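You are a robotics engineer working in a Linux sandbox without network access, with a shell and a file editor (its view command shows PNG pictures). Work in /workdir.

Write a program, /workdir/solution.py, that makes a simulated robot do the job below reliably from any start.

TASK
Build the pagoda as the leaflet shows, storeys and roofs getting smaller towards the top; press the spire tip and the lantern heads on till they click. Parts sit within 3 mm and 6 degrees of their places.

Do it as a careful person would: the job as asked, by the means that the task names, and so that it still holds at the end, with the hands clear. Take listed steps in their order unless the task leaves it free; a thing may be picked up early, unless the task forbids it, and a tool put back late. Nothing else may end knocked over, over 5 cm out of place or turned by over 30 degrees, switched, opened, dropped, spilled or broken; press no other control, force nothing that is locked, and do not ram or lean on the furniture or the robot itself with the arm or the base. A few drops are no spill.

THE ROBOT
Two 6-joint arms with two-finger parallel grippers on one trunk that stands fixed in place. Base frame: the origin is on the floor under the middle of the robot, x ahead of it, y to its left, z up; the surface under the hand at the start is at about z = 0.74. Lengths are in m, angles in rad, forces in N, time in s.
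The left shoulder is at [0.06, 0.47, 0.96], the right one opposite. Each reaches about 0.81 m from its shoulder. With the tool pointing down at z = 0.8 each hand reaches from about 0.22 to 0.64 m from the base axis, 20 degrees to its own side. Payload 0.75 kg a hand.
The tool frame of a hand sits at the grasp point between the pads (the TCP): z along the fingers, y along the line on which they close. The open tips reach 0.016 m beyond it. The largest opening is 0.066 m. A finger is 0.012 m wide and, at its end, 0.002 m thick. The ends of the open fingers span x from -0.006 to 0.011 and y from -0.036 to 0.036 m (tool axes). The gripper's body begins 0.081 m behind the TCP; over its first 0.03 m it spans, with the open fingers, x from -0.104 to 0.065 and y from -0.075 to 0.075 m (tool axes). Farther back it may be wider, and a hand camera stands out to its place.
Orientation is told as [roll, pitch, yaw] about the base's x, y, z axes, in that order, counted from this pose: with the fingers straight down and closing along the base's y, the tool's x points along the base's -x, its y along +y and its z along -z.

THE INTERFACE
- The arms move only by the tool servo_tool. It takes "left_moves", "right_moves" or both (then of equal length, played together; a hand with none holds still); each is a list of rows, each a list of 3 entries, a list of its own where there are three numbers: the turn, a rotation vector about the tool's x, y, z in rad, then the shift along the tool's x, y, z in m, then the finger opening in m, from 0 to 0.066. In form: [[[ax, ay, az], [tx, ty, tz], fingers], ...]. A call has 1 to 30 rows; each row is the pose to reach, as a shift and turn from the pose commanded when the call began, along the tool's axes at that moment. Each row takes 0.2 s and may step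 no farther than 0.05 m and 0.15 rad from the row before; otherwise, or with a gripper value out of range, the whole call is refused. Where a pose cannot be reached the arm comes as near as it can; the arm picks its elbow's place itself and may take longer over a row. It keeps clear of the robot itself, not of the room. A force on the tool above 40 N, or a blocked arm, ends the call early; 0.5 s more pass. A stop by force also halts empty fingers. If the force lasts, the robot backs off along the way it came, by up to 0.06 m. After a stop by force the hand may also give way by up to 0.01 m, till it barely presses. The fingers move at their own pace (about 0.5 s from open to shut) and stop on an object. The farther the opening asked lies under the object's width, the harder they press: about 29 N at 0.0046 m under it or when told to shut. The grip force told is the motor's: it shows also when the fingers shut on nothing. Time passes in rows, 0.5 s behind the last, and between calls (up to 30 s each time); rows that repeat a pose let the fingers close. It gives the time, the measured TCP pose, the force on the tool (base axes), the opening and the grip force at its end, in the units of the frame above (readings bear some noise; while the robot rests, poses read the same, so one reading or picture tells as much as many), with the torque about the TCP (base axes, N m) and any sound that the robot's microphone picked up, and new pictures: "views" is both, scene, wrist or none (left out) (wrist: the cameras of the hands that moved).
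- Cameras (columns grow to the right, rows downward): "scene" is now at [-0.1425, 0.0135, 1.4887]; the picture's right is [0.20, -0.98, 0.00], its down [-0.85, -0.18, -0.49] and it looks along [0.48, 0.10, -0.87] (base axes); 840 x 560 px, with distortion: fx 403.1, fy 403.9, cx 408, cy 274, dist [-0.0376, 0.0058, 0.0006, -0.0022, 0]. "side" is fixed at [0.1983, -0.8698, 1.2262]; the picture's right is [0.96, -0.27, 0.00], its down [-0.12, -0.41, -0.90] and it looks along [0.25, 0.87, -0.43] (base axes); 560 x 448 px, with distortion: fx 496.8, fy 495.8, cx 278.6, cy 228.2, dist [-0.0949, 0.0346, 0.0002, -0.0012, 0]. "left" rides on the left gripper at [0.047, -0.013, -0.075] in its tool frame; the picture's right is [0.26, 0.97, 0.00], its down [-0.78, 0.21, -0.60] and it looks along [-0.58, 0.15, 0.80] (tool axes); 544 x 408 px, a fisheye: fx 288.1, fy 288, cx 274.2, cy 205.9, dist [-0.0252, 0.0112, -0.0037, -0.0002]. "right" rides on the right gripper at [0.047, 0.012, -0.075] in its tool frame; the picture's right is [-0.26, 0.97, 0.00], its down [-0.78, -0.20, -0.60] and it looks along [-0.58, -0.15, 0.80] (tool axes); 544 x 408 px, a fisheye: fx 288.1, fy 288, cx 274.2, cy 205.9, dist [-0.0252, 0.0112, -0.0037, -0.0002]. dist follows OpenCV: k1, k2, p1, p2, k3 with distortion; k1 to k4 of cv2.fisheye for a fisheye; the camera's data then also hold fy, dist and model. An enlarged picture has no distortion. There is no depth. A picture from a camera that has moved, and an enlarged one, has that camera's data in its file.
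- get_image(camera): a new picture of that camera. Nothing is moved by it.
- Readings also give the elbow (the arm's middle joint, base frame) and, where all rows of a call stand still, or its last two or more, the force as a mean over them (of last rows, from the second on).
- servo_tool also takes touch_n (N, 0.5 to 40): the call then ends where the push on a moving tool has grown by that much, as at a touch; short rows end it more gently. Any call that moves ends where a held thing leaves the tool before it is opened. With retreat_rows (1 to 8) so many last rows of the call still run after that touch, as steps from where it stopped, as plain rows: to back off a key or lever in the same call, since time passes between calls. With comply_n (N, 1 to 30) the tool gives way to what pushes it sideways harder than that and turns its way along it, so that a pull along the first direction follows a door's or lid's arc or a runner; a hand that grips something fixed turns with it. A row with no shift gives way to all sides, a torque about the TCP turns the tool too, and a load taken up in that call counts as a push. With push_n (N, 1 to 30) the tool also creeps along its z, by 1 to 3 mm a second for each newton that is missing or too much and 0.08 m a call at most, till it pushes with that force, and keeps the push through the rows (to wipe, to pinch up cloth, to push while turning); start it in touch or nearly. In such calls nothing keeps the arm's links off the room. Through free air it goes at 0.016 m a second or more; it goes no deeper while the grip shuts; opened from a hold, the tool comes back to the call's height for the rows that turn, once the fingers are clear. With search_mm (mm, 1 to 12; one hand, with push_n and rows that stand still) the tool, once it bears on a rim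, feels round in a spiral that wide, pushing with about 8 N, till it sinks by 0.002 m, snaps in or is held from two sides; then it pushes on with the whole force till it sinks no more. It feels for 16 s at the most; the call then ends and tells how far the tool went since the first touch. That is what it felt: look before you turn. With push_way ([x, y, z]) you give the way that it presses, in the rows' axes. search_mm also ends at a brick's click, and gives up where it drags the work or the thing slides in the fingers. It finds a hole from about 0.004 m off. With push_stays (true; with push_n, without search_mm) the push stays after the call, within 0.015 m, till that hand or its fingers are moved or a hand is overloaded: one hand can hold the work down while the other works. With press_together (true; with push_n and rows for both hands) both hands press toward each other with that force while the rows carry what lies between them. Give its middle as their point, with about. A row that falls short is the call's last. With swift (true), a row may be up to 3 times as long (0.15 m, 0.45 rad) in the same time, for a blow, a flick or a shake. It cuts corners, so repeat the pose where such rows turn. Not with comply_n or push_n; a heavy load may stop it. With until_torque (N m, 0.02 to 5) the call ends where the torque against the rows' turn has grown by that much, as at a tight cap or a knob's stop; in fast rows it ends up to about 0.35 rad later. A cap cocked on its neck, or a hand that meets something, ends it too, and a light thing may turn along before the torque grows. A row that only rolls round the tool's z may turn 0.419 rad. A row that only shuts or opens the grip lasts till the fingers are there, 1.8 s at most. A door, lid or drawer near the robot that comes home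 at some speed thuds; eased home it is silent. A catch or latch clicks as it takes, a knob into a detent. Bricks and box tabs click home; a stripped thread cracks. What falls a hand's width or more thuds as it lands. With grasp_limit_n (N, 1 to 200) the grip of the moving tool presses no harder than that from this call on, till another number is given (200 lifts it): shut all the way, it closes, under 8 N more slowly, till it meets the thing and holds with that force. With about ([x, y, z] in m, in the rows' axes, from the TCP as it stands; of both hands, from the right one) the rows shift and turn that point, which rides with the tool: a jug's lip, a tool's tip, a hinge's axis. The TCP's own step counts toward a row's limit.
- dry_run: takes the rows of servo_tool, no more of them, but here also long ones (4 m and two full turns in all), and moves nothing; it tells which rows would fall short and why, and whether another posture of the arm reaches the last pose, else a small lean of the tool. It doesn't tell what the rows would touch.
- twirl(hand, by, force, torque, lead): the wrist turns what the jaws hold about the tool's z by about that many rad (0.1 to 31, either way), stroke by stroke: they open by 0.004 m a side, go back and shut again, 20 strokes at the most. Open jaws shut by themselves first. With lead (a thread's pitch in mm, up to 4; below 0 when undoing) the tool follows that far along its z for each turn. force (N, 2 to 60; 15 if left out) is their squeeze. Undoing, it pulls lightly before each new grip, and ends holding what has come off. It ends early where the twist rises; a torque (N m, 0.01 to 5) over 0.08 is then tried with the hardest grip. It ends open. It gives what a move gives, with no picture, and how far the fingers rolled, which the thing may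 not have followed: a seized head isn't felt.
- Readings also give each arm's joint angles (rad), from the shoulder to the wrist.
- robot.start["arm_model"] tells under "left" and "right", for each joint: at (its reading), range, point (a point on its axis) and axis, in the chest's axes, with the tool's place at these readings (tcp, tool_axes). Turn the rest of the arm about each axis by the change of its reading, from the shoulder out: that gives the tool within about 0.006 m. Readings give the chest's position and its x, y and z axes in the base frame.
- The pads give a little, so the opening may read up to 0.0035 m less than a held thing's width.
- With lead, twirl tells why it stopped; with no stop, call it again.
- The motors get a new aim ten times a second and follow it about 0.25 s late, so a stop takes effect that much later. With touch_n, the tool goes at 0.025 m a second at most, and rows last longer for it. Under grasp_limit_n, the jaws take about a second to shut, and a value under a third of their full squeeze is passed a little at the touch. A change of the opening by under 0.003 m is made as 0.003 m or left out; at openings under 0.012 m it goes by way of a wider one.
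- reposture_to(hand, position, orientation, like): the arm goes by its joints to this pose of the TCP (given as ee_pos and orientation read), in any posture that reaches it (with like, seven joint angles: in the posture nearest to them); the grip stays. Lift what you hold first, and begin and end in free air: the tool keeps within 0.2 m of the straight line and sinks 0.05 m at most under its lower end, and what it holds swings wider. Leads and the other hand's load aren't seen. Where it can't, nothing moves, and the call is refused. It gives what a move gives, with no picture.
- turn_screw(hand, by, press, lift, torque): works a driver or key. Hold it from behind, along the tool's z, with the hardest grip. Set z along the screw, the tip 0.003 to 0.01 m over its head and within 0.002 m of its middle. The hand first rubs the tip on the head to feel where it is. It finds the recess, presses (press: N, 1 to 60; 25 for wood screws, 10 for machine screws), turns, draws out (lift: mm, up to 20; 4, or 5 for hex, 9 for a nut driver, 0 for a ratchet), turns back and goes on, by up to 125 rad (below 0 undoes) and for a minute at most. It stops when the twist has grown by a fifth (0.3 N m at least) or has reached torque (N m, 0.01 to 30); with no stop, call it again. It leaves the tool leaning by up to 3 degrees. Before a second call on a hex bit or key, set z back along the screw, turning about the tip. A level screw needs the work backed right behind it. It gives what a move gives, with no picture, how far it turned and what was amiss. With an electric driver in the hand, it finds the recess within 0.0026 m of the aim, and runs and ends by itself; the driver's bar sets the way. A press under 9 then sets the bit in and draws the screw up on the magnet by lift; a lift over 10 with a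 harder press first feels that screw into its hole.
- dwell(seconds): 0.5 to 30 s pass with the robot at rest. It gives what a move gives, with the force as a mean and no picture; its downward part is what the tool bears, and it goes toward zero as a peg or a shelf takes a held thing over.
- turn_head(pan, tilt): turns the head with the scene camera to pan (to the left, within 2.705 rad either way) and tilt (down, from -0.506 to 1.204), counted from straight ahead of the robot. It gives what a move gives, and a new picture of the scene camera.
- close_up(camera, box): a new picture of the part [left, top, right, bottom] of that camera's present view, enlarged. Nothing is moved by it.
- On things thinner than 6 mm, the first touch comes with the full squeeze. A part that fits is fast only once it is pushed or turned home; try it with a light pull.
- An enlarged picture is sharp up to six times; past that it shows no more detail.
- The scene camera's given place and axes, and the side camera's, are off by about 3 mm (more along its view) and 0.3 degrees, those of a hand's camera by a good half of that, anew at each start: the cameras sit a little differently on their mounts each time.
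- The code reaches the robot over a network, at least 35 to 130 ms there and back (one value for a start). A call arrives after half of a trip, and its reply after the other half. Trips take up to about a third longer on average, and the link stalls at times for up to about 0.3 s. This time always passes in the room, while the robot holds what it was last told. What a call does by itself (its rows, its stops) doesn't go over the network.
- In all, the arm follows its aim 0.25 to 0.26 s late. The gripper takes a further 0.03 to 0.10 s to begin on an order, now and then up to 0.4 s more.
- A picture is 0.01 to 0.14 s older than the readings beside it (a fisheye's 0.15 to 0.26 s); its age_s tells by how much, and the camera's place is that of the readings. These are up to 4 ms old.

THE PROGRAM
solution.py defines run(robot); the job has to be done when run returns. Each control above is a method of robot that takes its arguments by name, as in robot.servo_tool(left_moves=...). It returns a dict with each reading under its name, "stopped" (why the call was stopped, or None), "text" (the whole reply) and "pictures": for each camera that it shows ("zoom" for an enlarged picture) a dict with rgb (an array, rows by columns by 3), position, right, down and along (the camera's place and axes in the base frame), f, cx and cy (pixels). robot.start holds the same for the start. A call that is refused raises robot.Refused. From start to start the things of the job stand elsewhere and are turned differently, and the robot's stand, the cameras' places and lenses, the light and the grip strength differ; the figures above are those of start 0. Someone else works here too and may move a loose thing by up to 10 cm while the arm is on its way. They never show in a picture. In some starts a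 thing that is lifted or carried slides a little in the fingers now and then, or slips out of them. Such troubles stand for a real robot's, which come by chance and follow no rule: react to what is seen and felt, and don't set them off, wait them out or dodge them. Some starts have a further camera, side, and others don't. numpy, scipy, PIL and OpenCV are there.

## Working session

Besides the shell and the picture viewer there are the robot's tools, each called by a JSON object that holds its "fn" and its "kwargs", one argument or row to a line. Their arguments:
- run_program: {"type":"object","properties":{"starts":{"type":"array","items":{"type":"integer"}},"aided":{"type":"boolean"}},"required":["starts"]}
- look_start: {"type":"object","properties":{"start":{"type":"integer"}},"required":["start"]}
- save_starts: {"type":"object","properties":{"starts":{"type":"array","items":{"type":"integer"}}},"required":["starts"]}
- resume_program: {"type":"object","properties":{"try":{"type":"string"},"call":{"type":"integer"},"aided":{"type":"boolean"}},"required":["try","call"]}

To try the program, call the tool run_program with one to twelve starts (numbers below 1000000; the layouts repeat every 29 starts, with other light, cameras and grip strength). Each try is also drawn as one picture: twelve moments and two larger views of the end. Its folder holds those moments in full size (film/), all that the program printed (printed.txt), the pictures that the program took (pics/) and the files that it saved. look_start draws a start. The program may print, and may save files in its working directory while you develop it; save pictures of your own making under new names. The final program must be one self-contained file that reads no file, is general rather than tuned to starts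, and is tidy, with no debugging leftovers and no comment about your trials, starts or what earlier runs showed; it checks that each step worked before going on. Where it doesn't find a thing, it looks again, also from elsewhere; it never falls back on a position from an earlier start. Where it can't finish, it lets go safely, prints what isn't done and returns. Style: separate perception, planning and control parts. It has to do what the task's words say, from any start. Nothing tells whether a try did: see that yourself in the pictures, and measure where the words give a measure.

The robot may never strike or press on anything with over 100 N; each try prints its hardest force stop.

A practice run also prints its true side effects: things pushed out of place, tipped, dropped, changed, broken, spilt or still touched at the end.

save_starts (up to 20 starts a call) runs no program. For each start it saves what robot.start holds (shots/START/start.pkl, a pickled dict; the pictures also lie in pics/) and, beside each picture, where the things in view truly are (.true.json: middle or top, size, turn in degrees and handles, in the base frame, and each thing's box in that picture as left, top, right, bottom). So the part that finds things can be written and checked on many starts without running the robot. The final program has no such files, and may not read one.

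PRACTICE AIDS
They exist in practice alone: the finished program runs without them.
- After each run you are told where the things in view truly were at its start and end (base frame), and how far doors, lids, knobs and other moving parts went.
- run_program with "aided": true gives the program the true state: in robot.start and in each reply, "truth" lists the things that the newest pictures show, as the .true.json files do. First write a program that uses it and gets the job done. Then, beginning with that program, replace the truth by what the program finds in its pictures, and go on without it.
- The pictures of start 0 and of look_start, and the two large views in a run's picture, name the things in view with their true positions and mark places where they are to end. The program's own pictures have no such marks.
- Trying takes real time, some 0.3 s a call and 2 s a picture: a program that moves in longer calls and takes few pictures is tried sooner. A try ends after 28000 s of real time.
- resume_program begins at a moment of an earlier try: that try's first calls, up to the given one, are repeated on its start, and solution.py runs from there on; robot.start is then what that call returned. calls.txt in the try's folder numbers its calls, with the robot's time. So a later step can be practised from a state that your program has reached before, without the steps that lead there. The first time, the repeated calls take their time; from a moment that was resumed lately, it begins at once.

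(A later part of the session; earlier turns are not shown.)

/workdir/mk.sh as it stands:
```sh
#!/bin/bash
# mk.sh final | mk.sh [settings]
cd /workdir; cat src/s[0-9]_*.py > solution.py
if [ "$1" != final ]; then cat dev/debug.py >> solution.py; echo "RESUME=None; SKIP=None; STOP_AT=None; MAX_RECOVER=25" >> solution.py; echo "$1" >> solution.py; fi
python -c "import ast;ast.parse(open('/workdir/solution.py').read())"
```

```bash
cd /workdir && cat dev/t2.py | head -30; export OMP_NUM_THREADS=1 OPENBLAS_NUM_THREADS=1; (timeout 500 python dev/t2.py 1 036_start100 036_start106 037_start87 > /tmp/sa.txt 2>&1 &) ; timeout 500 python dev/t2.py 1 035_start60 035_start72 035_start86; sleep 15; cat /tmp/sa.txt; ./mk.sh ""; awk 'length>120' src/*.py; cp -r src /tmp/src_ctx15
```

```text
# t2.py gain run... : first survey offline
exec(open('/workdir/dev/common.py').read())
oe=World.enter
def enter(s,view,name,*a):
    oe(s,view,name,*a); m=s.match(view,name)[0]; t=np.degrees(np.arccos(np.clip(s.pose(name)[2,2],-1,1)))
    if (m and m.support<.68) or (t>8 and name!='tip'): s.scores[name]=(round(float(m.support),2) if m else 0,round(t))
World.enter=enter
gain=np.array(eval(sys.argv[1]),float)
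for r in sys.argv[2:]:
    w,v,d=load_look(r,1,'post'); t0=time.process_time()
    if (gain!=1).any():
        v2=View('scene',dict(rgb=(v.rgb*gain).clip(0,255),f=1,cx=0,cy=0)); v.rgb,v.image,v.glare=v2.rgb,v2.image,v2.glare
    w.things&={'base','leaflet'}
    w.detect(v,EVERYTHING)
    ref=f'/tmp/ref_{r}.pkl'; P={n:spot(w.pose(n),kind_of(n).shape.centre) for n in w.things}; diff={}
    if os.path.exists(ref):
        R=pickle.load(open(ref,'rb'))
        diff={n:round(e*1e3) for n in P if (e:=min([norm(P[n]-R[m]) for m in R if kind_of(m) is kind_of(n)],default=9))>.004}
    elif (gain==1).all(): pickle.dump(P,open(ref,'wb'))
    print(r,round(time.process_time()-t0),'clip %.2f'%(v.rgb.max(2)>250).mean(),'missing',[n for n in EVERYTHING if n not in w.things],w.scores,'DIFF' if diff else '',diff or '',flush=True)
    cv2.imwrite(f'/tmp/d_{r}.png',overlay(w,v)[:,:,::-1])
035_start60 27 clip 0.00 missing [] {'roof tray': (0.65, 0)}  
035_start72 28 clip 0.06 missing [] {}  
035_start86 26 clip 0.00 missing [] {}  
036_start100 28 clip 0.00 missing [] {}  
036_start106 27 clip 0.00 missing [] {}  
```

{"fn": "run_program", "kwargs": {
  "starts": [175,178,180,181,182,183,199]
}}

```text
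start 175: the program ran to its end; ended at 1554 s after 1010 calls; force stops 0; side effects: none; picture: runs/040_start175/film.png
truly, at the start (base frame, m): pagoda base middle [0.421, 0.079, 0.76], turned 98.0 degrees; stone stairs middle [0.286, -0.109, 0.761], turned -36.0 degrees; first storey middle [0.599, -0.284, 0.752], turned -102.0 degrees; first roof middle [0.507, 0.262, 0.762], turned -90.0 degrees; second storey middle [0.425, -0.1, 0.758], turned -90.0 degrees; second roof middle [0.368, 0.258, 0.762], turned -90.0 degrees; third storey middle [0.536, -0.363, 0.752], turned 178.0 degrees; third roof middle [0.518, 0.397, 0.762], turned -3.0 degrees; fourth storey middle [0.635, -0.183, 0.752], turned 26.0 degrees; fourth roof middle [0.293, 0.408, 0.762], turned -90.0 degrees; fifth storey middle [0.5, -0.185, 0.758], turned -90.0 degrees; fifth roof middle [0.403, 0.408, 0.765], turned -90.0 degrees; spire middle [0.425, -0.275, 0.777], turned -90.0 degrees; spire ring middle [0.35, -0.1, 0.752], turned -90.0 degrees; spire ring middle [0.361, -0.146, 0.752], turned -141.0 degrees; spire ring middle [0.491, -0.289, 0.752], turned -3.0 degrees
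truly, at the end (base frame, m): pagoda base middle [0.42, 0.078, 0.76], turned 98.0 degrees; stone stairs middle [0.45, 0.083, 0.761], turned 98.0 degrees; first storey middle [0.396, 0.075, 0.784], turned -82.0 degrees; first roof middle [0.396, 0.075, 0.804], turned 7.0 degrees; second storey middle [0.396, 0.074, 0.821], turned 7.0 degrees; second roof middle [0.396, 0.075, 0.842], turned -83.0 degrees; third storey middle [0.395, 0.074, 0.859], turned -173.0 degrees; third roof middle [0.395, 0.074, 0.879], turned 7.0 degrees; fourth storey middle [0.395, 0.074, 0.896], turned 97.0 degrees; fourth roof middle [0.395, 0.074, 0.916], turned 8.0 degrees; fifth storey middle [0.396, 0.074, 0.933], turned -82.0 degrees; fifth roof middle [0.396, 0.074, 0.956], turned 98.0 degrees; spire middle [0.396, 0.074, 0.99], turned 68.0 degrees; spire ring middle [0.395, 0.074, 0.993], turned -149.0 degrees; spire ring middle [0.395, 0.074, 0.981], turned -164.0 degrees; spire ring middle [0.395, 0.073, 1.005], turned -33.0 degrees
Trouble: the left arm was stopped: stopped in row 6 (left hand): the held thing left the tool; the commanded pose is now the measured one.
The pagoda is built.
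calls 1010 looks 164 real 2209s cpu 202s

start 178: the program ran to its end; ended at 2379 s after 1362 calls; force stops 0; side effects: none; picture: runs/040_start178/film.png
truly, at the start (base frame, m): pagoda base middle [0.435, 0.126, 0.76], turned -1.0 degrees; stone stairs middle [0.336, -0.087, 0.761], turned 71.0 degrees; first storey middle [0.55, -0.22, 0.758], turned -90.0 degrees; first roof middle [0.574, 0.327, 0.762], turned -85.0 degrees; second storey middle [0.475, -0.05, 0.758], turned -90.0 degrees; second roof middle [0.436, 0.312, 0.762], turned -85.0 degrees; third storey middle [0.614, -0.304, 0.752], turned 77.0 degrees; third roof middle [0.572, 0.473, 0.762], turned -85.0 degrees; fourth storey middle [0.645, -0.177, 0.752], turned 25.0 degrees; fourth roof middle [0.349, 0.455, 0.762], turned -85.0 degrees; fifth storey middle [0.58, -0.104, 0.758], turned 7.0 degrees; fifth roof middle [0.459, 0.464, 0.765], turned -85.0 degrees; spire middle [0.475, -0.225, 0.777], turned -90.0 degrees; spire ring middle [0.517, -0.102, 0.752], turned -84.0 degrees; spire ring middle [0.383, -0.123, 0.752], turned -179.0 degrees; spire ring middle [0.394, -0.198, 0.752], turned 3.0 degrees
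truly, at the end (base frame, m): pagoda base middle [0.435, 0.126, 0.76], turned -1.0 degrees; stone stairs middle [0.434, 0.096, 0.761], turned -1.0 degrees; first storey middle [0.435, 0.151, 0.784], turned 179.0 degrees; first roof middle [0.435, 0.151, 0.804], turned -91.0 degrees; second storey middle [0.435, 0.151, 0.821], turned 89.0 degrees; second roof middle [0.435, 0.151, 0.842], turned 179.0 degrees; third storey middle [0.435, 0.151, 0.859], turned 179.0 degrees; third roof middle [0.435, 0.151, 0.879], turned -91.0 degrees; fourth storey middle [0.435, 0.151, 0.896], turned -1.0 degrees; fourth roof middle [0.436, 0.151, 0.916], turned 179.0 degrees; fifth storey middle [0.436, 0.151, 0.933], turned 89.0 degrees; fifth roof middle [0.436, 0.151, 0.956], turned 179.0 degrees; spire middle [0.436, 0.151, 0.99], turned -128.0 degrees; spire ring middle [0.436, 0.152, 1.005], turned 109.0 degrees; spire ring middle [0.436, 0.152, 0.993], turned -53.0 degrees; spire ring middle [0.436, 0.151, 0.981], turned 155.0 degrees
Trouble: the head 1 isn't as it was.
Trouble: the head 1 isn't as it was.
Trouble: the head 1 isn't as it was.
Trouble: the left hand has met something.
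Trouble: the ring 1 doesn't sit right.
Trouble: the ring 2 doesn't sit right.
Trouble: the fingers didn't close on the tip.
Trouble: the fingers didn't close on the tip.
The pagoda is built.
calls 1362 looks 234 real 3410s cpu 473s

start 180: the program ran to its end; ended at 1619 s after 1014 calls; force stops 0; side effects: none; picture: runs/040_start180/film.png
truly, at the start (base frame, m): pagoda base middle [0.421, 0.123, 0.76], turned -84.0 degrees; stone stairs middle [0.323, -0.04, 0.761], turned -92.0 degrees; first storey middle [0.673, -0.179, 0.752], turned -43.0 degrees; first roof middle [0.551, 0.31, 0.762], turned -91.0 degrees; second storey middle [0.403, -0.1, 0.758], turned 178.0 degrees; second roof middle [0.41, 0.324, 0.762], turned 81.0 degrees; third storey middle [0.478, -0.12, 0.758], turned -12.0 degrees; third roof middle [0.636, 0.441, 0.757], turned -5.0 degrees; fourth storey middle [0.543, -0.048, 0.758], turned -92.0 degrees; fourth roof middle [0.34, 0.459, 0.762], turned -91.0 degrees; fifth storey middle [0.54, -0.133, 0.758], turned -92.0 degrees; fifth roof middle [0.45, 0.457, 0.765], turned -91.0 degrees; spire middle [0.462, -0.22, 0.777], turned -92.0 degrees; spire ring middle [0.393, -0.043, 0.752], turned -92.0 degrees; spire ring middle [0.303, -0.295, 0.746], turned -96.0 degrees; spire ring middle [0.389, -0.152, 0.752], turned -92.0 degrees
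truly, at the end (base frame, m): pagoda base middle [0.421, 0.124, 0.76], turned -84.0 degrees; stone stairs middle [0.391, 0.12, 0.761], turned -84.0 degrees; first storey middle [0.446, 0.126, 0.784], turned -174.0 degrees; first roof middle [0.446, 0.126, 0.804], turned 6.0 degrees; second storey middle [0.445, 0.127, 0.821], turned -84.0 degrees; second roof middle [0.445, 0.127, 0.842], turned 96.0 degrees; third storey middle [0.445, 0.127, 0.859], turned 96.0 degrees; third roof middle [0.445, 0.127, 0.879], turned -84.0 degrees; fourth storey middle [0.445, 0.127, 0.896], turned 6.0 degrees; fourth roof middle [0.445, 0.127, 0.916], turned -84.0 degrees; fifth storey middle [0.445, 0.127, 0.933], turned 96.0 degrees; fifth roof middle [0.444, 0.127, 0.956], turned 96.0 degrees; spire middle [0.444, 0.127, 0.99], turned -113.0 degrees; spire ring middle [0.443, 0.126, 1.005], turned -79.0 degrees; spire ring middle [0.444, 0.127, 0.981], turned -168.0 degrees; spire ring middle [0.443, 0.127, 0.993], turned -160.0 degrees
The pagoda is built.
calls 1014 looks 177 real 2366s cpu 239s

start 181: the program ran to its end; ended at 1540 s after 974 calls; force stops 0; side effects: none; picture: runs/040_start181/film.png
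truly, at the start (base frame, m): pagoda base middle [0.368, 0.184, 0.76], turned -94.0 degrees; stone stairs middle [0.261, -0.031, 0.761], turned -147.0 degrees; first storey middle [0.511, -0.132, 0.758], turned -167.0 degrees; first roof middle [0.5, 0.362, 0.762], turned -90.0 degrees; second storey middle [0.564, -0.263, 0.752], turned 113.0 degrees; second roof middle [0.361, 0.359, 0.762], turned -90.0 degrees; third storey middle [0.441, -0.262, 0.752], turned -166.0 degrees; third roof middle [0.511, 0.508, 0.762], turned -90.0 degrees; fourth storey middle [0.666, -0.127, 0.752], turned -162.0 degrees; fourth roof middle [0.287, 0.509, 0.762], turned -90.0 degrees; fifth storey middle [0.496, -0.051, 0.758], turned 2.0 degrees; fifth roof middle [0.404, 0.483, 0.765], turned -176.0 degrees; spire middle [0.425, -0.175, 0.777], turned -90.0 degrees; spire ring middle [0.32, -0.061, 0.752], turned 178.0 degrees; spire ring middle [0.428, -0.01, 0.752], turned 138.0 degrees; spire ring middle [0.442, -0.089, 0.752], turned 91.0 degrees
truly, at the end (base frame, m): pagoda base middle [0.368, 0.184, 0.76], turned -94.0 degrees; stone stairs middle [0.337, 0.186, 0.761], turned -94.0 degrees; first storey middle [0.392, 0.182, 0.784], turned -94.0 degrees; first roof middle [0.393, 0.182, 0.804], turned 176.0 degrees; second storey middle [0.392, 0.183, 0.821], turned 176.0 degrees; second roof middle [0.392, 0.183, 0.842], turned -94.0 degrees; third storey middle [0.392, 0.183, 0.859], turned -94.0 degrees; third roof middle [0.392, 0.183, 0.879], turned 176.0 degrees; fourth storey middle [0.392, 0.183, 0.896], turned -4.0 degrees; fourth roof middle [0.392, 0.183, 0.916], turned 176.0 degrees; fifth storey middle [0.392, 0.183, 0.933], turned 86.0 degrees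; fifth roof middle [0.392, 0.183, 0.956], turned 86.0 degrees; spire middle [0.392, 0.183, 0.99], turned -124.0 degrees; spire ring middle [0.392, 0.182, 0.993], turned 170.0 degrees; spire ring middle [0.392, 0.183, 0.981], turned -177.0 degrees; spire ring middle [0.393, 0.182, 1.005], turned 22.0 degrees
Trouble: the right hand has met something.
The pagoda is built.
calls 974 looks 172 real 2158s cpu 195s

start 182: the program ran to its end; ended at 1344 s after 898 calls; force stops 0; side effects: none; picture: runs/040_start182/film.png
truly, at the start (base frame, m): pagoda base middle [0.38, 0.265, 0.76], turned -85.0 degrees; stone stairs middle [0.301, 0.067, 0.761], turned -27.0 degrees; first storey middle [0.609, -0.07, 0.752], turned 147.0 degrees; first roof middle [0.519, 0.468, 0.762], turned -85.0 degrees; second storey middle [0.392, -0.158, 0.752], turned -140.0 degrees; second roof middle [0.38, 0.452, 0.762], turned -85.0 degrees; third storey middle [0.435, 0.017, 0.758], turned 13.0 degrees; third roof middle [0.516, 0.615, 0.762], turned -85.0 degrees; fourth storey middle [0.5, 0.1, 0.758], turned -90.0 degrees; fourth roof middle [0.293, 0.595, 0.762], turned -85.0 degrees; fifth storey middle [0.516, 0.03, 0.758], turned -85.0 degrees; fifth roof middle [0.402, 0.605, 0.765], turned -85.0 degrees; spire middle [0.425, -0.075, 0.777], turned -90.0 degrees; spire ring middle [0.383, 0.114, 0.752], turned 72.0 degrees; spire ring middle [0.35, 0.045, 0.752], turned -90.0 degrees; spire ring middle [0.279, -0.059, 0.752], turned -151.0 degrees
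truly, at the end (base frame, m): pagoda base middle [0.379, 0.266, 0.76], turned -85.0 degrees; stone stairs middle [0.349, 0.263, 0.761], turned -85.0 degrees; first storey middle [0.404, 0.268, 0.784], turned -85.0 degrees; first roof middle [0.404, 0.268, 0.804], turned -85.0 degrees; second storey middle [0.404, 0.268, 0.821], turned 5.0 degrees; second roof middle [0.404, 0.268, 0.842], turned -85.0 degrees; third storey middle [0.404, 0.268, 0.859], turned -175.0 degrees; third roof middle [0.404, 0.268, 0.879], turned -85.0 degrees; fourth storey middle [0.404, 0.268, 0.896], turned 95.0 degrees; fourth roof middle [0.404, 0.268, 0.916], turned -175.0 degrees; fifth storey middle [0.404, 0.267, 0.933], turned 95.0 degrees; fifth roof middle [0.404, 0.268, 0.956], turned -85.0 degrees; spire middle [0.404, 0.268, 0.99], turned 84.0 degrees; spire ring middle [0.404, 0.268, 1.005], turned 69.0 degrees; spire ring middle [0.404, 0.268, 0.993], turned -78.0 degrees; spire ring middle [0.404, 0.268, 0.981], turned 27.0 degrees
Trouble: the roof 1 isn't as it was.
The pagoda is built.
calls 898 looks 166 real 1994s cpu 203s

start 183: the program ran to its end; ended at 1829 s after 1135 calls; force stops 0; side effects: none; picture: runs/040_start183/film.png
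truly, at the start (base frame, m): pagoda base middle [0.439, 0.107, 0.76], turned 86.0 degrees; stone stairs middle [0.35, -0.07, 0.761], turned 123.0 degrees; first storey middle [0.542, -0.134, 0.758], turned 86.0 degrees; first roof middle [0.566, 0.315, 0.762], turned -84.0 degrees; second storey middle [0.57, -0.314, 0.752], turned 179.0 degrees; second roof middle [0.428, 0.296, 0.762], turned -84.0 degrees; third storey middle [0.475, -0.135, 0.758], turned -90.0 degrees; third roof middle [0.729, 0.453, 0.756], turned 159.0 degrees; fourth storey middle [0.55, -0.05, 0.758], turned -90.0 degrees; fourth roof middle [0.381, 0.531, 0.757], turned -54.0 degrees; fifth storey middle [0.649, -0.167, 0.752], turned -162.0 degrees; fifth roof middle [0.518, 0.459, 0.765], turned -127.0 degrees; spire middle [0.475, -0.225, 0.777], turned -90.0 degrees; spire ring middle [0.304, -0.077, 0.752], turned 5.0 degrees; spire ring middle [0.415, -0.12, 0.752], turned -28.0 degrees; spire ring middle [0.422, -0.217, 0.752], turned -25.0 degrees
truly, at the end (base frame, m): pagoda base middle [0.439, 0.106, 0.76], turned 86.0 degrees; stone stairs middle [0.469, 0.105, 0.761], turned 86.0 degrees; first storey middle [0.414, 0.108, 0.784], turned 176.0 degrees; first roof middle [0.414, 0.108, 0.804], turned -94.0 degrees; second storey middle [0.414, 0.108, 0.821], turned 176.0 degrees; second roof middle [0.413, 0.108, 0.842], turned 176.0 degrees; third storey middle [0.413, 0.108, 0.859], turned -4.0 degrees; third roof middle [0.413, 0.108, 0.879], turned 86.0 degrees; fourth storey middle [0.413, 0.108, 0.896], turned -4.0 degrees; fourth roof middle [0.413, 0.108, 0.916], turned -94.0 degrees; fifth storey middle [0.413, 0.109, 0.933], turned -93.0 degrees; fifth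 roof middle [0.413, 0.109, 0.956], turned 177.0 degrees; spire middle [0.412, 0.108, 0.99], turned -171.0 degrees; spire ring middle [0.412, 0.108, 0.993], turned -26.0 degrees; spire ring middle [0.412, 0.109, 0.981], turned 33.0 degrees; spire ring middle [0.411, 0.108, 1.005], turned -99.0 degrees
Trouble: the head 1 leans.
Trouble: the left arm was stopped: stopped in row 12 (left hand): the held thing left the tool; the commanded pose is now the measured one.
Trouble: the ring 1 doesn't sit right.
The pagoda is built.
calls 1135 looks 191 real 2778s cpu 247s

start 199: the program ran to its end; ended at 1551 s after 1044 calls; force stops 0; side effects: none; picture: runs/040_start199/film.png
truly, at the start (base frame, m): pagoda base middle [0.455, 0.221, 0.76], turned -95.0 degrees; stone stairs middle [0.368, -0.212, 0.755], turned -90.0 degrees; first storey middle [0.55, -0.12, 0.758], turned -90.0 degrees; first roof middle [0.559, 0.404, 0.762], turned -90.0 degrees; second storey middle [0.468, 0.062, 0.758], turned -83.0 degrees; second roof middle [0.42, 0.401, 0.762], turned -90.0 degrees; third storey middle [0.475, -0.035, 0.758], turned -90.0 degrees; third roof middle [0.57, 0.55, 0.762], turned -90.0 degrees; fourth storey middle [0.55, 0.05, 0.758], turned -90.0 degrees; fourth roof middle [0.326, 0.573, 0.762], turned 96.0 degrees; fifth storey middle [0.641, -0.052, 0.752], turned 21.0 degrees; fifth roof middle [0.432, 0.634, 0.759], turned 164.0 degrees; spire middle [0.475, -0.125, 0.777], turned -90.0 degrees; spire ring middle [0.4, 0.05, 0.752], turned -90.0 degrees; spire ring middle [0.324, 0.056, 0.752], turned 16.0 degrees; spire ring middle [0.386, -0.086, 0.752], turned 122.0 degrees
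truly, at the end (base frame, m): pagoda base middle [0.456, 0.221, 0.76], turned -95.0 degrees; stone stairs middle [0.425, 0.223, 0.761], turned -95.0 degrees; first storey middle [0.48, 0.218, 0.784], turned -5.0 degrees; first roof middle [0.48, 0.218, 0.804], turned -95.0 degrees; second storey middle [0.48, 0.218, 0.821], turned -95.0 degrees; second roof middle [0.48, 0.218, 0.842], turned 175.0 degrees; third storey middle [0.48, 0.218, 0.859], turned -95.0 degrees; third roof middle [0.48, 0.218, 0.879], turned 85.0 degrees; fourth storey middle [0.48, 0.218, 0.896], turned 175.0 degrees; fourth roof middle [0.48, 0.218, 0.916], turned -6.0 degrees; fifth storey middle [0.48, 0.218, 0.933], turned -6.0 degrees; fifth roof middle [0.48, 0.218, 0.956], turned -6.0 degrees; spire middle [0.479, 0.219, 0.99], turned -110.0 degrees; spire ring middle [0.479, 0.22, 0.993], turned -52.0 degrees; spire ring middle [0.479, 0.22, 1.005], turned 103.0 degrees; spire ring middle [0.48, 0.219, 0.981], turned 61.0 degrees
Trouble: the head 2 leans.
The pagoda is built.
calls 1044 looks 184 real 2317s cpu 227s
```

```bash
cd /workdir; cat dev/endv.py; python dev/endv.py 040_start175 040_start178 040_start180 040_start181 040_start182 040_start183 040_start199; cat dev/lg.sh; dev/lg.sh 040_start178 200 'PRINT|PICK|PUT|MOUNT|PRESS|SEARCH|ENTER|RECONS|seat|SURVEY|STRAI|REPLY' | head -150
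```

```text
# endv.py RUN [RUN...] -> pics/x.png : enlarged last survey around the green base
exec(open('/workdir/dev/common.py').read())
import json
ims=[]
for run in sys.argv[1:]:
    fs=sorted(glob.glob(f'/workdir/runs/{run}/pics/*_zoom.json'),key=lambda f:int(os.path.basename(f).split('_')[0]))
    fs=[f for f in fs if json.load(open(f))['position'][2]>1.4][-6:]
    tiles=[]
    for f in fs:
        d=json.load(open(f)); d['rgb']=cv2.imread(f[:-4]+'png')[:,:,::-1].copy(); tiles.append(d)
    m=mosaic(tiles); im=np.asarray(m['rgb']).clip(0,255).astype(np.uint8)
    g=cv2.GaussianBlur(im.astype(np.float32),(0,0),2)
    green=((g[...,1]>g[...,0]*0.93)&(g[...,1]>g[...,2]*1.35)&(g[...,1]>40)).astype(np.float32)
    s=cv2.GaussianBlur(green,(0,0),50); y,x=np.unravel_index(s.argmax(),s.shape)
    A=np.array([[.8,0,-(x-140)*.8],[0,.8,-(y-580)*.8]])
    c=cv2.warpAffine(im,A,(400,560),flags=cv2.INTER_CUBIC); c=(255*(c/255.)**0.8).astype(np.uint8)
    cv2.putText(c,run,(4,16),0,.55,(255,255,255),1,cv2.LINE_AA); ims.append(c)
save(ims,min(3,len(ims)))
#!/bin/bash
# lg.sh run [width] [regex]
grep -v -e "look[0-9]* " -e "REPLY None ..stops so" /workdir/runs/$1/log.txt | grep -E "${3:-.}" | cut -c1-${2:-300}
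[  13   132] SURVEY missing [] 35s
[  13   132] PICK stairs left [326. -81. 778.] lean15 o43 q[-1.19  1.05  0.82  0.22  1.11  2.2 ]
[  29   174] MOUNT stairs left [431. 105. 778.] lean15 o43 q[-0.7   0.72  1.48 -0.28  0.8  -2.08]
[  48   212]   seat stairs [-0.2 0.1 -0.4] tilt 0.9 truth err None
[  50   220] PICK post 1 right [ 323. -306.  775.] lean15 o23 q[ 0.6   0.43  2.07 -0.07  0.9  -0.17]
[  63   236] MOUNT post 1 right [368.  55. 781.] lean15 o23 q[0.99 0.98 0.94 0.17 1.01 2.5 ]
[  84   269]   seat post 1 [-0.0 0.1 0.5] tilt 0.1 truth err None
[  84   270] PICK post 2 right [ 535. -164.  778.] lean30 o23 q[0.41 0.86 1.27 0.63 0.91 1.57]
[  97   288] MOUNT post 2 right [484.  56. 779.] lean30 o23 q[ 0.96  1.12  0.73 -0.29  0.83 -2.56]
[ 120   327]   seat post 2 [-0.5 -0.6 1.4] tilt 0.1 truth err None
[ 123   339] PICK head 1 left [354. 334. 768.] lean0 o36 q[-0.43  0.36  2.21 -0.    0.57 -0.52]
[ 136   357] MOUNT head 1 left [370.  61. 799.] lean0 o36 q[-0.92  0.75  1.31 -0.01  1.09 -0.91]
[ 141   381] PRINT Trouble: the head 1 isn't as it was.
[ 150   401] SURVEY missing [] 2s
[ 150   416] PUT_DOWN head 1 left [295.  78. 762.] lean0 o49 q[-1.03  0.66  1.62  0.    0.86 -1.03]
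[ 169   473] SURVEY missing [] 2s
[ 169   475] PICK head 1 left [296.  79. 763.] lean0 o49 q[-1.03  0.66  1.63 -0.    0.85 -1.03]
[ 181   505] MOUNT head 1 left [371.  62. 799.] lean0 o36 q[-0.92  0.75  1.31  0.    1.08 -0.91]
[ 186   527] PRINT Trouble: the head 1 isn't as it was.
[ 195   545] SURVEY missing [] 2s
[ 195   556] PUT_DOWN head 1 left [297.  78. 762.] lean0 o49 q[-1.03  0.66  1.63  0.01  0.85 -1.03]
[ 197   576] PRINT Trouble: the head 1 isn't as it was.
[ 221   617] SURVEY missing [] 2s
[ 221   621] PICK head 1 left [297.  78. 763.] lean0 o49 q[-1.03  0.66  1.62 -0.    0.85 -1.03]
[ 233   650] MOUNT head 1 left [370.  62. 799.] lean0 o36 q[-0.92  0.74  1.32  0.01  1.08 -0.92]
[ 256   695] REPLY None ['heard: snap']
[ 270   719]   seat head 1 [-0.4 0.2 1.0] tilt 0.2 truth err None
[ 272   737] PICK head 2 right [ 493. -184.  768.] lean0 o36 q[0.58 0.82 1.28 0.   1.04 0.29]
[ 286   768] PUT_DOWN head 2 right [332. -50. 767.] lean0 o36 q[0.99 0.77 1.39 0.01 0.98 0.99]
[ 298   804] PICK head 2 left [330. -51. 769.] lean15 o36 q[-1.05  0.91  1.13 -0.17  0.88  0.62]
[ 315   829] MOUNT head 2 left [492.  60. 798.] lean15 o36 q[-0.76  0.87  1.1  -0.01  0.91  0.05]
[ 370   936] REPLY None ['heard: snap']
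[ 380   953]   seat head 2 [-0.7 -0.1 1.0] tilt 0.2 truth err None
[ 382   964] PICK storey 1 right [ 550. -217.  768.] lean0 o66 q[0.48 0.94 1.05 0.   1.16 0.47]
[ 394   984] PUT_DOWN storey 1 right [299.  41. 763.] lean0 o66 q[ 1.14  1.    0.94 -0.01  1.2   1.66]
[ 407  1015] PICK storey 1 left [293.  41. 762.] lean0 o66 q[-1.07  0.74  1.47 -0.    0.93  1.02]
[ 417  1030] PRINT Trouble: the left hand has met something.
[ 428  1047] SURVEY missing [] 2s
[ 428  1047] PICK storey 1 left [298.  43. 762.] lean0 o66 q[-1.06  0.75  1.46  0.    0.94 -0.54]
[ 440  1072] MOUNT storey 1 left [430. 151. 793.] lean0 o66 q[-0.71  0.68  1.46 -0.    1.    0.87]
[ 456  1112]   seat storey 1 [0.1 -0.2 0.0] tilt 0.4 truth err None
[ 456  1112] PICK roof 1 left [568. 327. 787.] lean0 o35 q[-0.27  0.81  1.22 -0.01  1.1   1.22]
[ 467  1128] MOUNT roof 1 left [430. 151. 828.] lean0 o35 q[-0.71  0.62  1.44 -0.    1.08  0.87]
[ 485  1158]   seat roof 1 [-0.4 0.2 0.5] tilt 0.4 truth err None
[ 487  1166] PICK storey 2 right [471. -46. 768.] lean15 o62 q[ 0.74  0.96  1.02  0.23  1.   -0.95]
[ 501  1189] PUT_DOWN storey 2 right [296.  45. 762.] lean15 o62 q[ 1.2   0.87  1.24 -0.22  0.84  0.81]
[ 518  1231] PICK storey 2 left [298.  48. 762.] lean0 o62 q[-1.06  0.73  1.48 -0.    0.92 -1.58]
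[ 530  1253] MOUNT storey 2 left [430. 152. 832.] lean0 o62 q[-0.71  0.61  1.44  0.    1.09  0.88]
[ 547  1283]   seat storey 2 [-0.4 -0.3 -0.8] tilt 0.8 truth err None
[ 547  1284] PICK roof 2 left [434. 315. 786.] lean0 o35 q[-0.39  0.48  1.87  0.    0.79 -0.48]
[ 558  1304] MOUNT roof 2 left [430. 150. 866.] lean0 o35 q[-0.71  0.57  1.4  -0.    1.18  0.87]
[ 575  1344]   seat roof 2 [-0.0 -1.0 -0.6] tilt 0.2 truth err None
[ 577  1354] PICK storey 3 right [ 612. -301.  763.] lean15 o57 q[ 0.35  0.89  1.19 -0.19  0.85  0.68]
[ 589  1376] PUT_DOWN storey 3 right [295.  45. 763.] lean15 o57 q[ 1.13  0.83  1.31  0.07  0.74 -0.23]
[ 605  1407] PICK storey 3 left [299.  45. 762.] lean0 o57 q[-1.06  0.74  1.47 -0.    0.93 -0.79]
[ 619  1427] MOUNT storey 3 left [433. 155. 870.] lean0 o57 q[-0.7   0.56  1.4   0.    1.18 -0.69]
[ 643  1465]   seat storey 3 [0.2 0.0 -0.2] tilt 0.5 truth err None
[ 643  1465] PICK roof 3 left [566. 473. 786.] lean0 o35 q[0.01 0.75 1.36 0.   1.03 1.49]
[ 656  1482] MOUNT roof 3 left [429. 151. 904.] lean0 o35 q[-0.72  0.52  1.34  0.    1.28  0.86]
[ 671  1525]   seat roof 3 [-0.6 0.3 -0.8] tilt 0.3 truth err None
[ 673  1536] PICK storey 4 right [ 640. -174.  763.] lean30 o52 q[ 0.47  1.    1.05 -0.02  0.58  0.04]
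[ 687  1561] PUT_DOWN storey 4 right [297.  47. 764.] lean31 o52 q[ 1.05  0.77  1.52  0.62  0.45 -1.03]
[ 704  1602] PICK storey 4 left [301.  48. 762.] lean0 o52 q[-1.05  0.74  1.48 -0.    0.93 -1.06]
[ 721  1628] MOUNT storey 4 left [429. 152. 907.] lean0 o52 q[-0.71  0.51  1.34 -0.    1.28  0.87]
[ 740  1676]   seat storey 4 [0.2 -0.1 -0.0] tilt 0.5 truth err None
[ 740  1676] PICK roof 4 left [346. 458. 785.] lean0 o35 q[-0.04  0.23  2.35 -0.01  0.57 -0.12]
[ 752  1694] MOUNT roof 4 left [429. 152. 941.] lean0 o35 q[-0.71  0.48  1.28  0.    1.38  0.87]
[ 769  1739]   seat roof 4 [-0.0 -0.6 -0.7] tilt 0.3 truth err None
[ 771  1750] PICK storey 5 right [ 569. -101.  765.] lean30 o47 q[ 0.71  0.96  1.12 -0.46  0.67 -2.25]
[ 785  1776] PUT_DOWN storey 5 right [299.  38. 759.] lean30 o47 q[1.   0.81 1.45 0.68 0.63 1.8 ]
[ 799  1819] PICK storey 5 left [299.  44. 763.] lean0 o47 q[-1.06  0.74  1.47 -0.    0.93  0.25]
[ 812  1845] MOUNT storey 5 left [430. 152. 945.] lean0 o47 q[-0.71  0.48  1.27  0.    1.39  0.87]
[ 831  1891]   seat storey 5 [0.3 0.2 -0.2] tilt 0.4 truth err None
[ 831  1891] PICK roof 5 left [456. 468. 786.] lean0 o35 q[-0.01  0.46  1.91  0.    0.77 -0.09]
[ 843  1910] MOUNT roof 5 left [430. 152. 979.] lean0 o35 q[-0.71  0.47  1.18  0.    1.49  0.87]
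[ 864  1976]   seat roof 5 [0.6 -0.6 -1.7] tilt 0.4 truth err None
[ 866  1986] PICK spire right [ 477. -236.  800.] lean60 o19 q[0.15 0.84 1.53 1.09 1.3  0.8 ]
[ 880  2007] MOUNT spire right [ 426.  141. 1015.] lean60 o19 q[0.95 0.75 0.91 0.61 0.55 2.42]
[ 903  2063]   seat spire [-0.0 -0.4 0.5] tilt 0.1 truth err None
[ 903  2071] PICK ring 1 right [ 392. -191.  767.] lean0 o34 q[ 0.7   0.59  1.74 -0.    0.81 -0.6 ]
[ 916  2104] PUT_DOWN ring 1 right [295.  39. 761.] lean0 o34 q[1.14 0.99 0.98 0.   1.18 1.4 ]
[ 928  2139] PICK ring 1 left [294.  39. 761.] lean0 o34 q[-1.07  0.75  1.45  0.    0.94 -0.81]
[ 942  2162] MOUNT ring 1 left [429. 153. 997.] lean0 o34 q[-0.71  0.46  1.13  0.    1.55  1.65]
[ 976  2242]   seat ring 1 [-0.4 -0.6 1.0] tilt 6.4 truth err None
[ 976  2242] PRINT Trouble: the ring 1 doesn't sit right.
[ 986  2256] SURVEY missing [] 2s
[ 986  2257] PICK ring 1 left [432. 158. 992.] lean6 o47 q[-0.65  0.44  1.17 -0.1   1.51 -1.69]
[ 998  2285] MOUNT ring 1 left [432. 158. 995.] lean0 o34 q[-0.7   0.45  1.14 -0.    1.54 -1.74]
[1033  2341]   seat ring 1 [-0.1 0.3 0.7] tilt 3.9 truth err None
[1033  2342] PICK ring 2 left [ 373. -114.  764.] lean30 o34 q[-1.14  1.07  0.89  0.32  0.72  2.52]
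[1048  2367] MOUNT ring 2 left [ 419.  152. 1005.] lean30 o34 q[-0.92  0.27  1.48  0.51  1.21  1.83]
[1072  2419]   seat ring 2 [1.4 -0.9 1.6] tilt 4.8 truth err None
[1072  2419] PRINT Trouble: the ring 2 doesn't sit right.
[1083  2435] SURVEY missing [] 2s
[1083  2437] PICK ring 2 left [ 433.  153. 1007.] lean5 o47 q[-0.72  0.41  1.17  0.04  1.48 -0.45]
[1095  2476] MOUNT ring 2 left [ 431.  156. 1006.] lean0 o34 q[-0.7   0.45  1.11 -0.01  1.58 -1.74]
[1123  2534]   seat ring 2 [-0.6 -1.2 0.6] tilt 1.1 truth err None
[1125  2552] PICK ring 3 right [507. -98. 766.] lean15 o34 q[ 0.76  0.94  1.08 -0.25  0.97 -2.12]
[1141  2581] PUT_DOWN ring 3 right [294.  35. 760.] lean16 o34 q[1.05 0.88 1.23 0.3  0.92 1.93]
[1156  2649] PICK ring 3 left [297.  43. 761.] lean0 o34 q[-1.06  0.75  1.46  0.    0.93 -1.07]
[1171  2678] MOUNT ring 3 left [ 431.  157. 1021.] lean0 o34 q[-0.7   0.45  1.06 -0.01  1.63 -1.74]
[1193  2749]   seat ring 3 [-0.7 -2.1 -0.4] tilt 1.5 truth err None
[1195  2775] PICK tip right [ 462. -274.  761.] lean15 o29 q[0.38 0.56 1.87 0.33 0.52 0.03]
[1208  2803] PRINT Trouble: the fingers didn't close on the tip.
[1218  2822]   ENTER parts tray scene [441 -133 750] tilt 0 0.92
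[1218  2822] SURVEY missing [] 9s
[1218  2847] PICK tip right [ 465. -274.  760.] lean14 o29 q[0.35 0.68 1.62 0.29 0.92 0.05]
[1233  2897] PRINT Trouble: the fingers didn't close on the tip.
[1243  2912]   ENTER tip scene [458 -272 749] tilt 90 0.81
[1243  2912] SURVEY missing [] 5s
[1243  2929] PICK tip right [ 460. -275.  760.] lean15 o29 q[ 0.34  0.61  1.77  0.39  0.73 -0.05]
[1256  2974] PUT_DOWN tip right [359. -52. 770.] lean1 o29 q[ 0.95  0.81  1.31  0.01  1.03 -2.2 ]
[1270  3022] PICK tip left [362. -53. 765.] lean45 o42 q[-1.27  1.05  1.05  0.92  1.01 -1.78]
[1284  3055] MOUNT tip left [ 430.  165. 1027.] lean45 o29 q[-0.42  0.19  1.64 -0.81  1.1  -1.68]
[1322  3269]   seat tip [-1.0 -0.8 3.9] tilt 0.1 truth err None
[1322  3269] PRESS tip
[1344  3352] REPLY None ['heard: snap']
[1347  3376] REPLY stopped (left hand): the held thing left the tool; the commanded pose is now the measured one ['stopped (left hand): the held thing left the tool; the commanded pose is now the meas
[1352  3394]   seat tip [-0.5 0.4 0.2] tilt 1.2 truth err None
[1362  3410] SURVEY missing [] 2s
[1362  3410] PRINT The pagoda is built.
[1362  3410] PRINT calls 1362 looks 234 real 3410s cpu 473s
```

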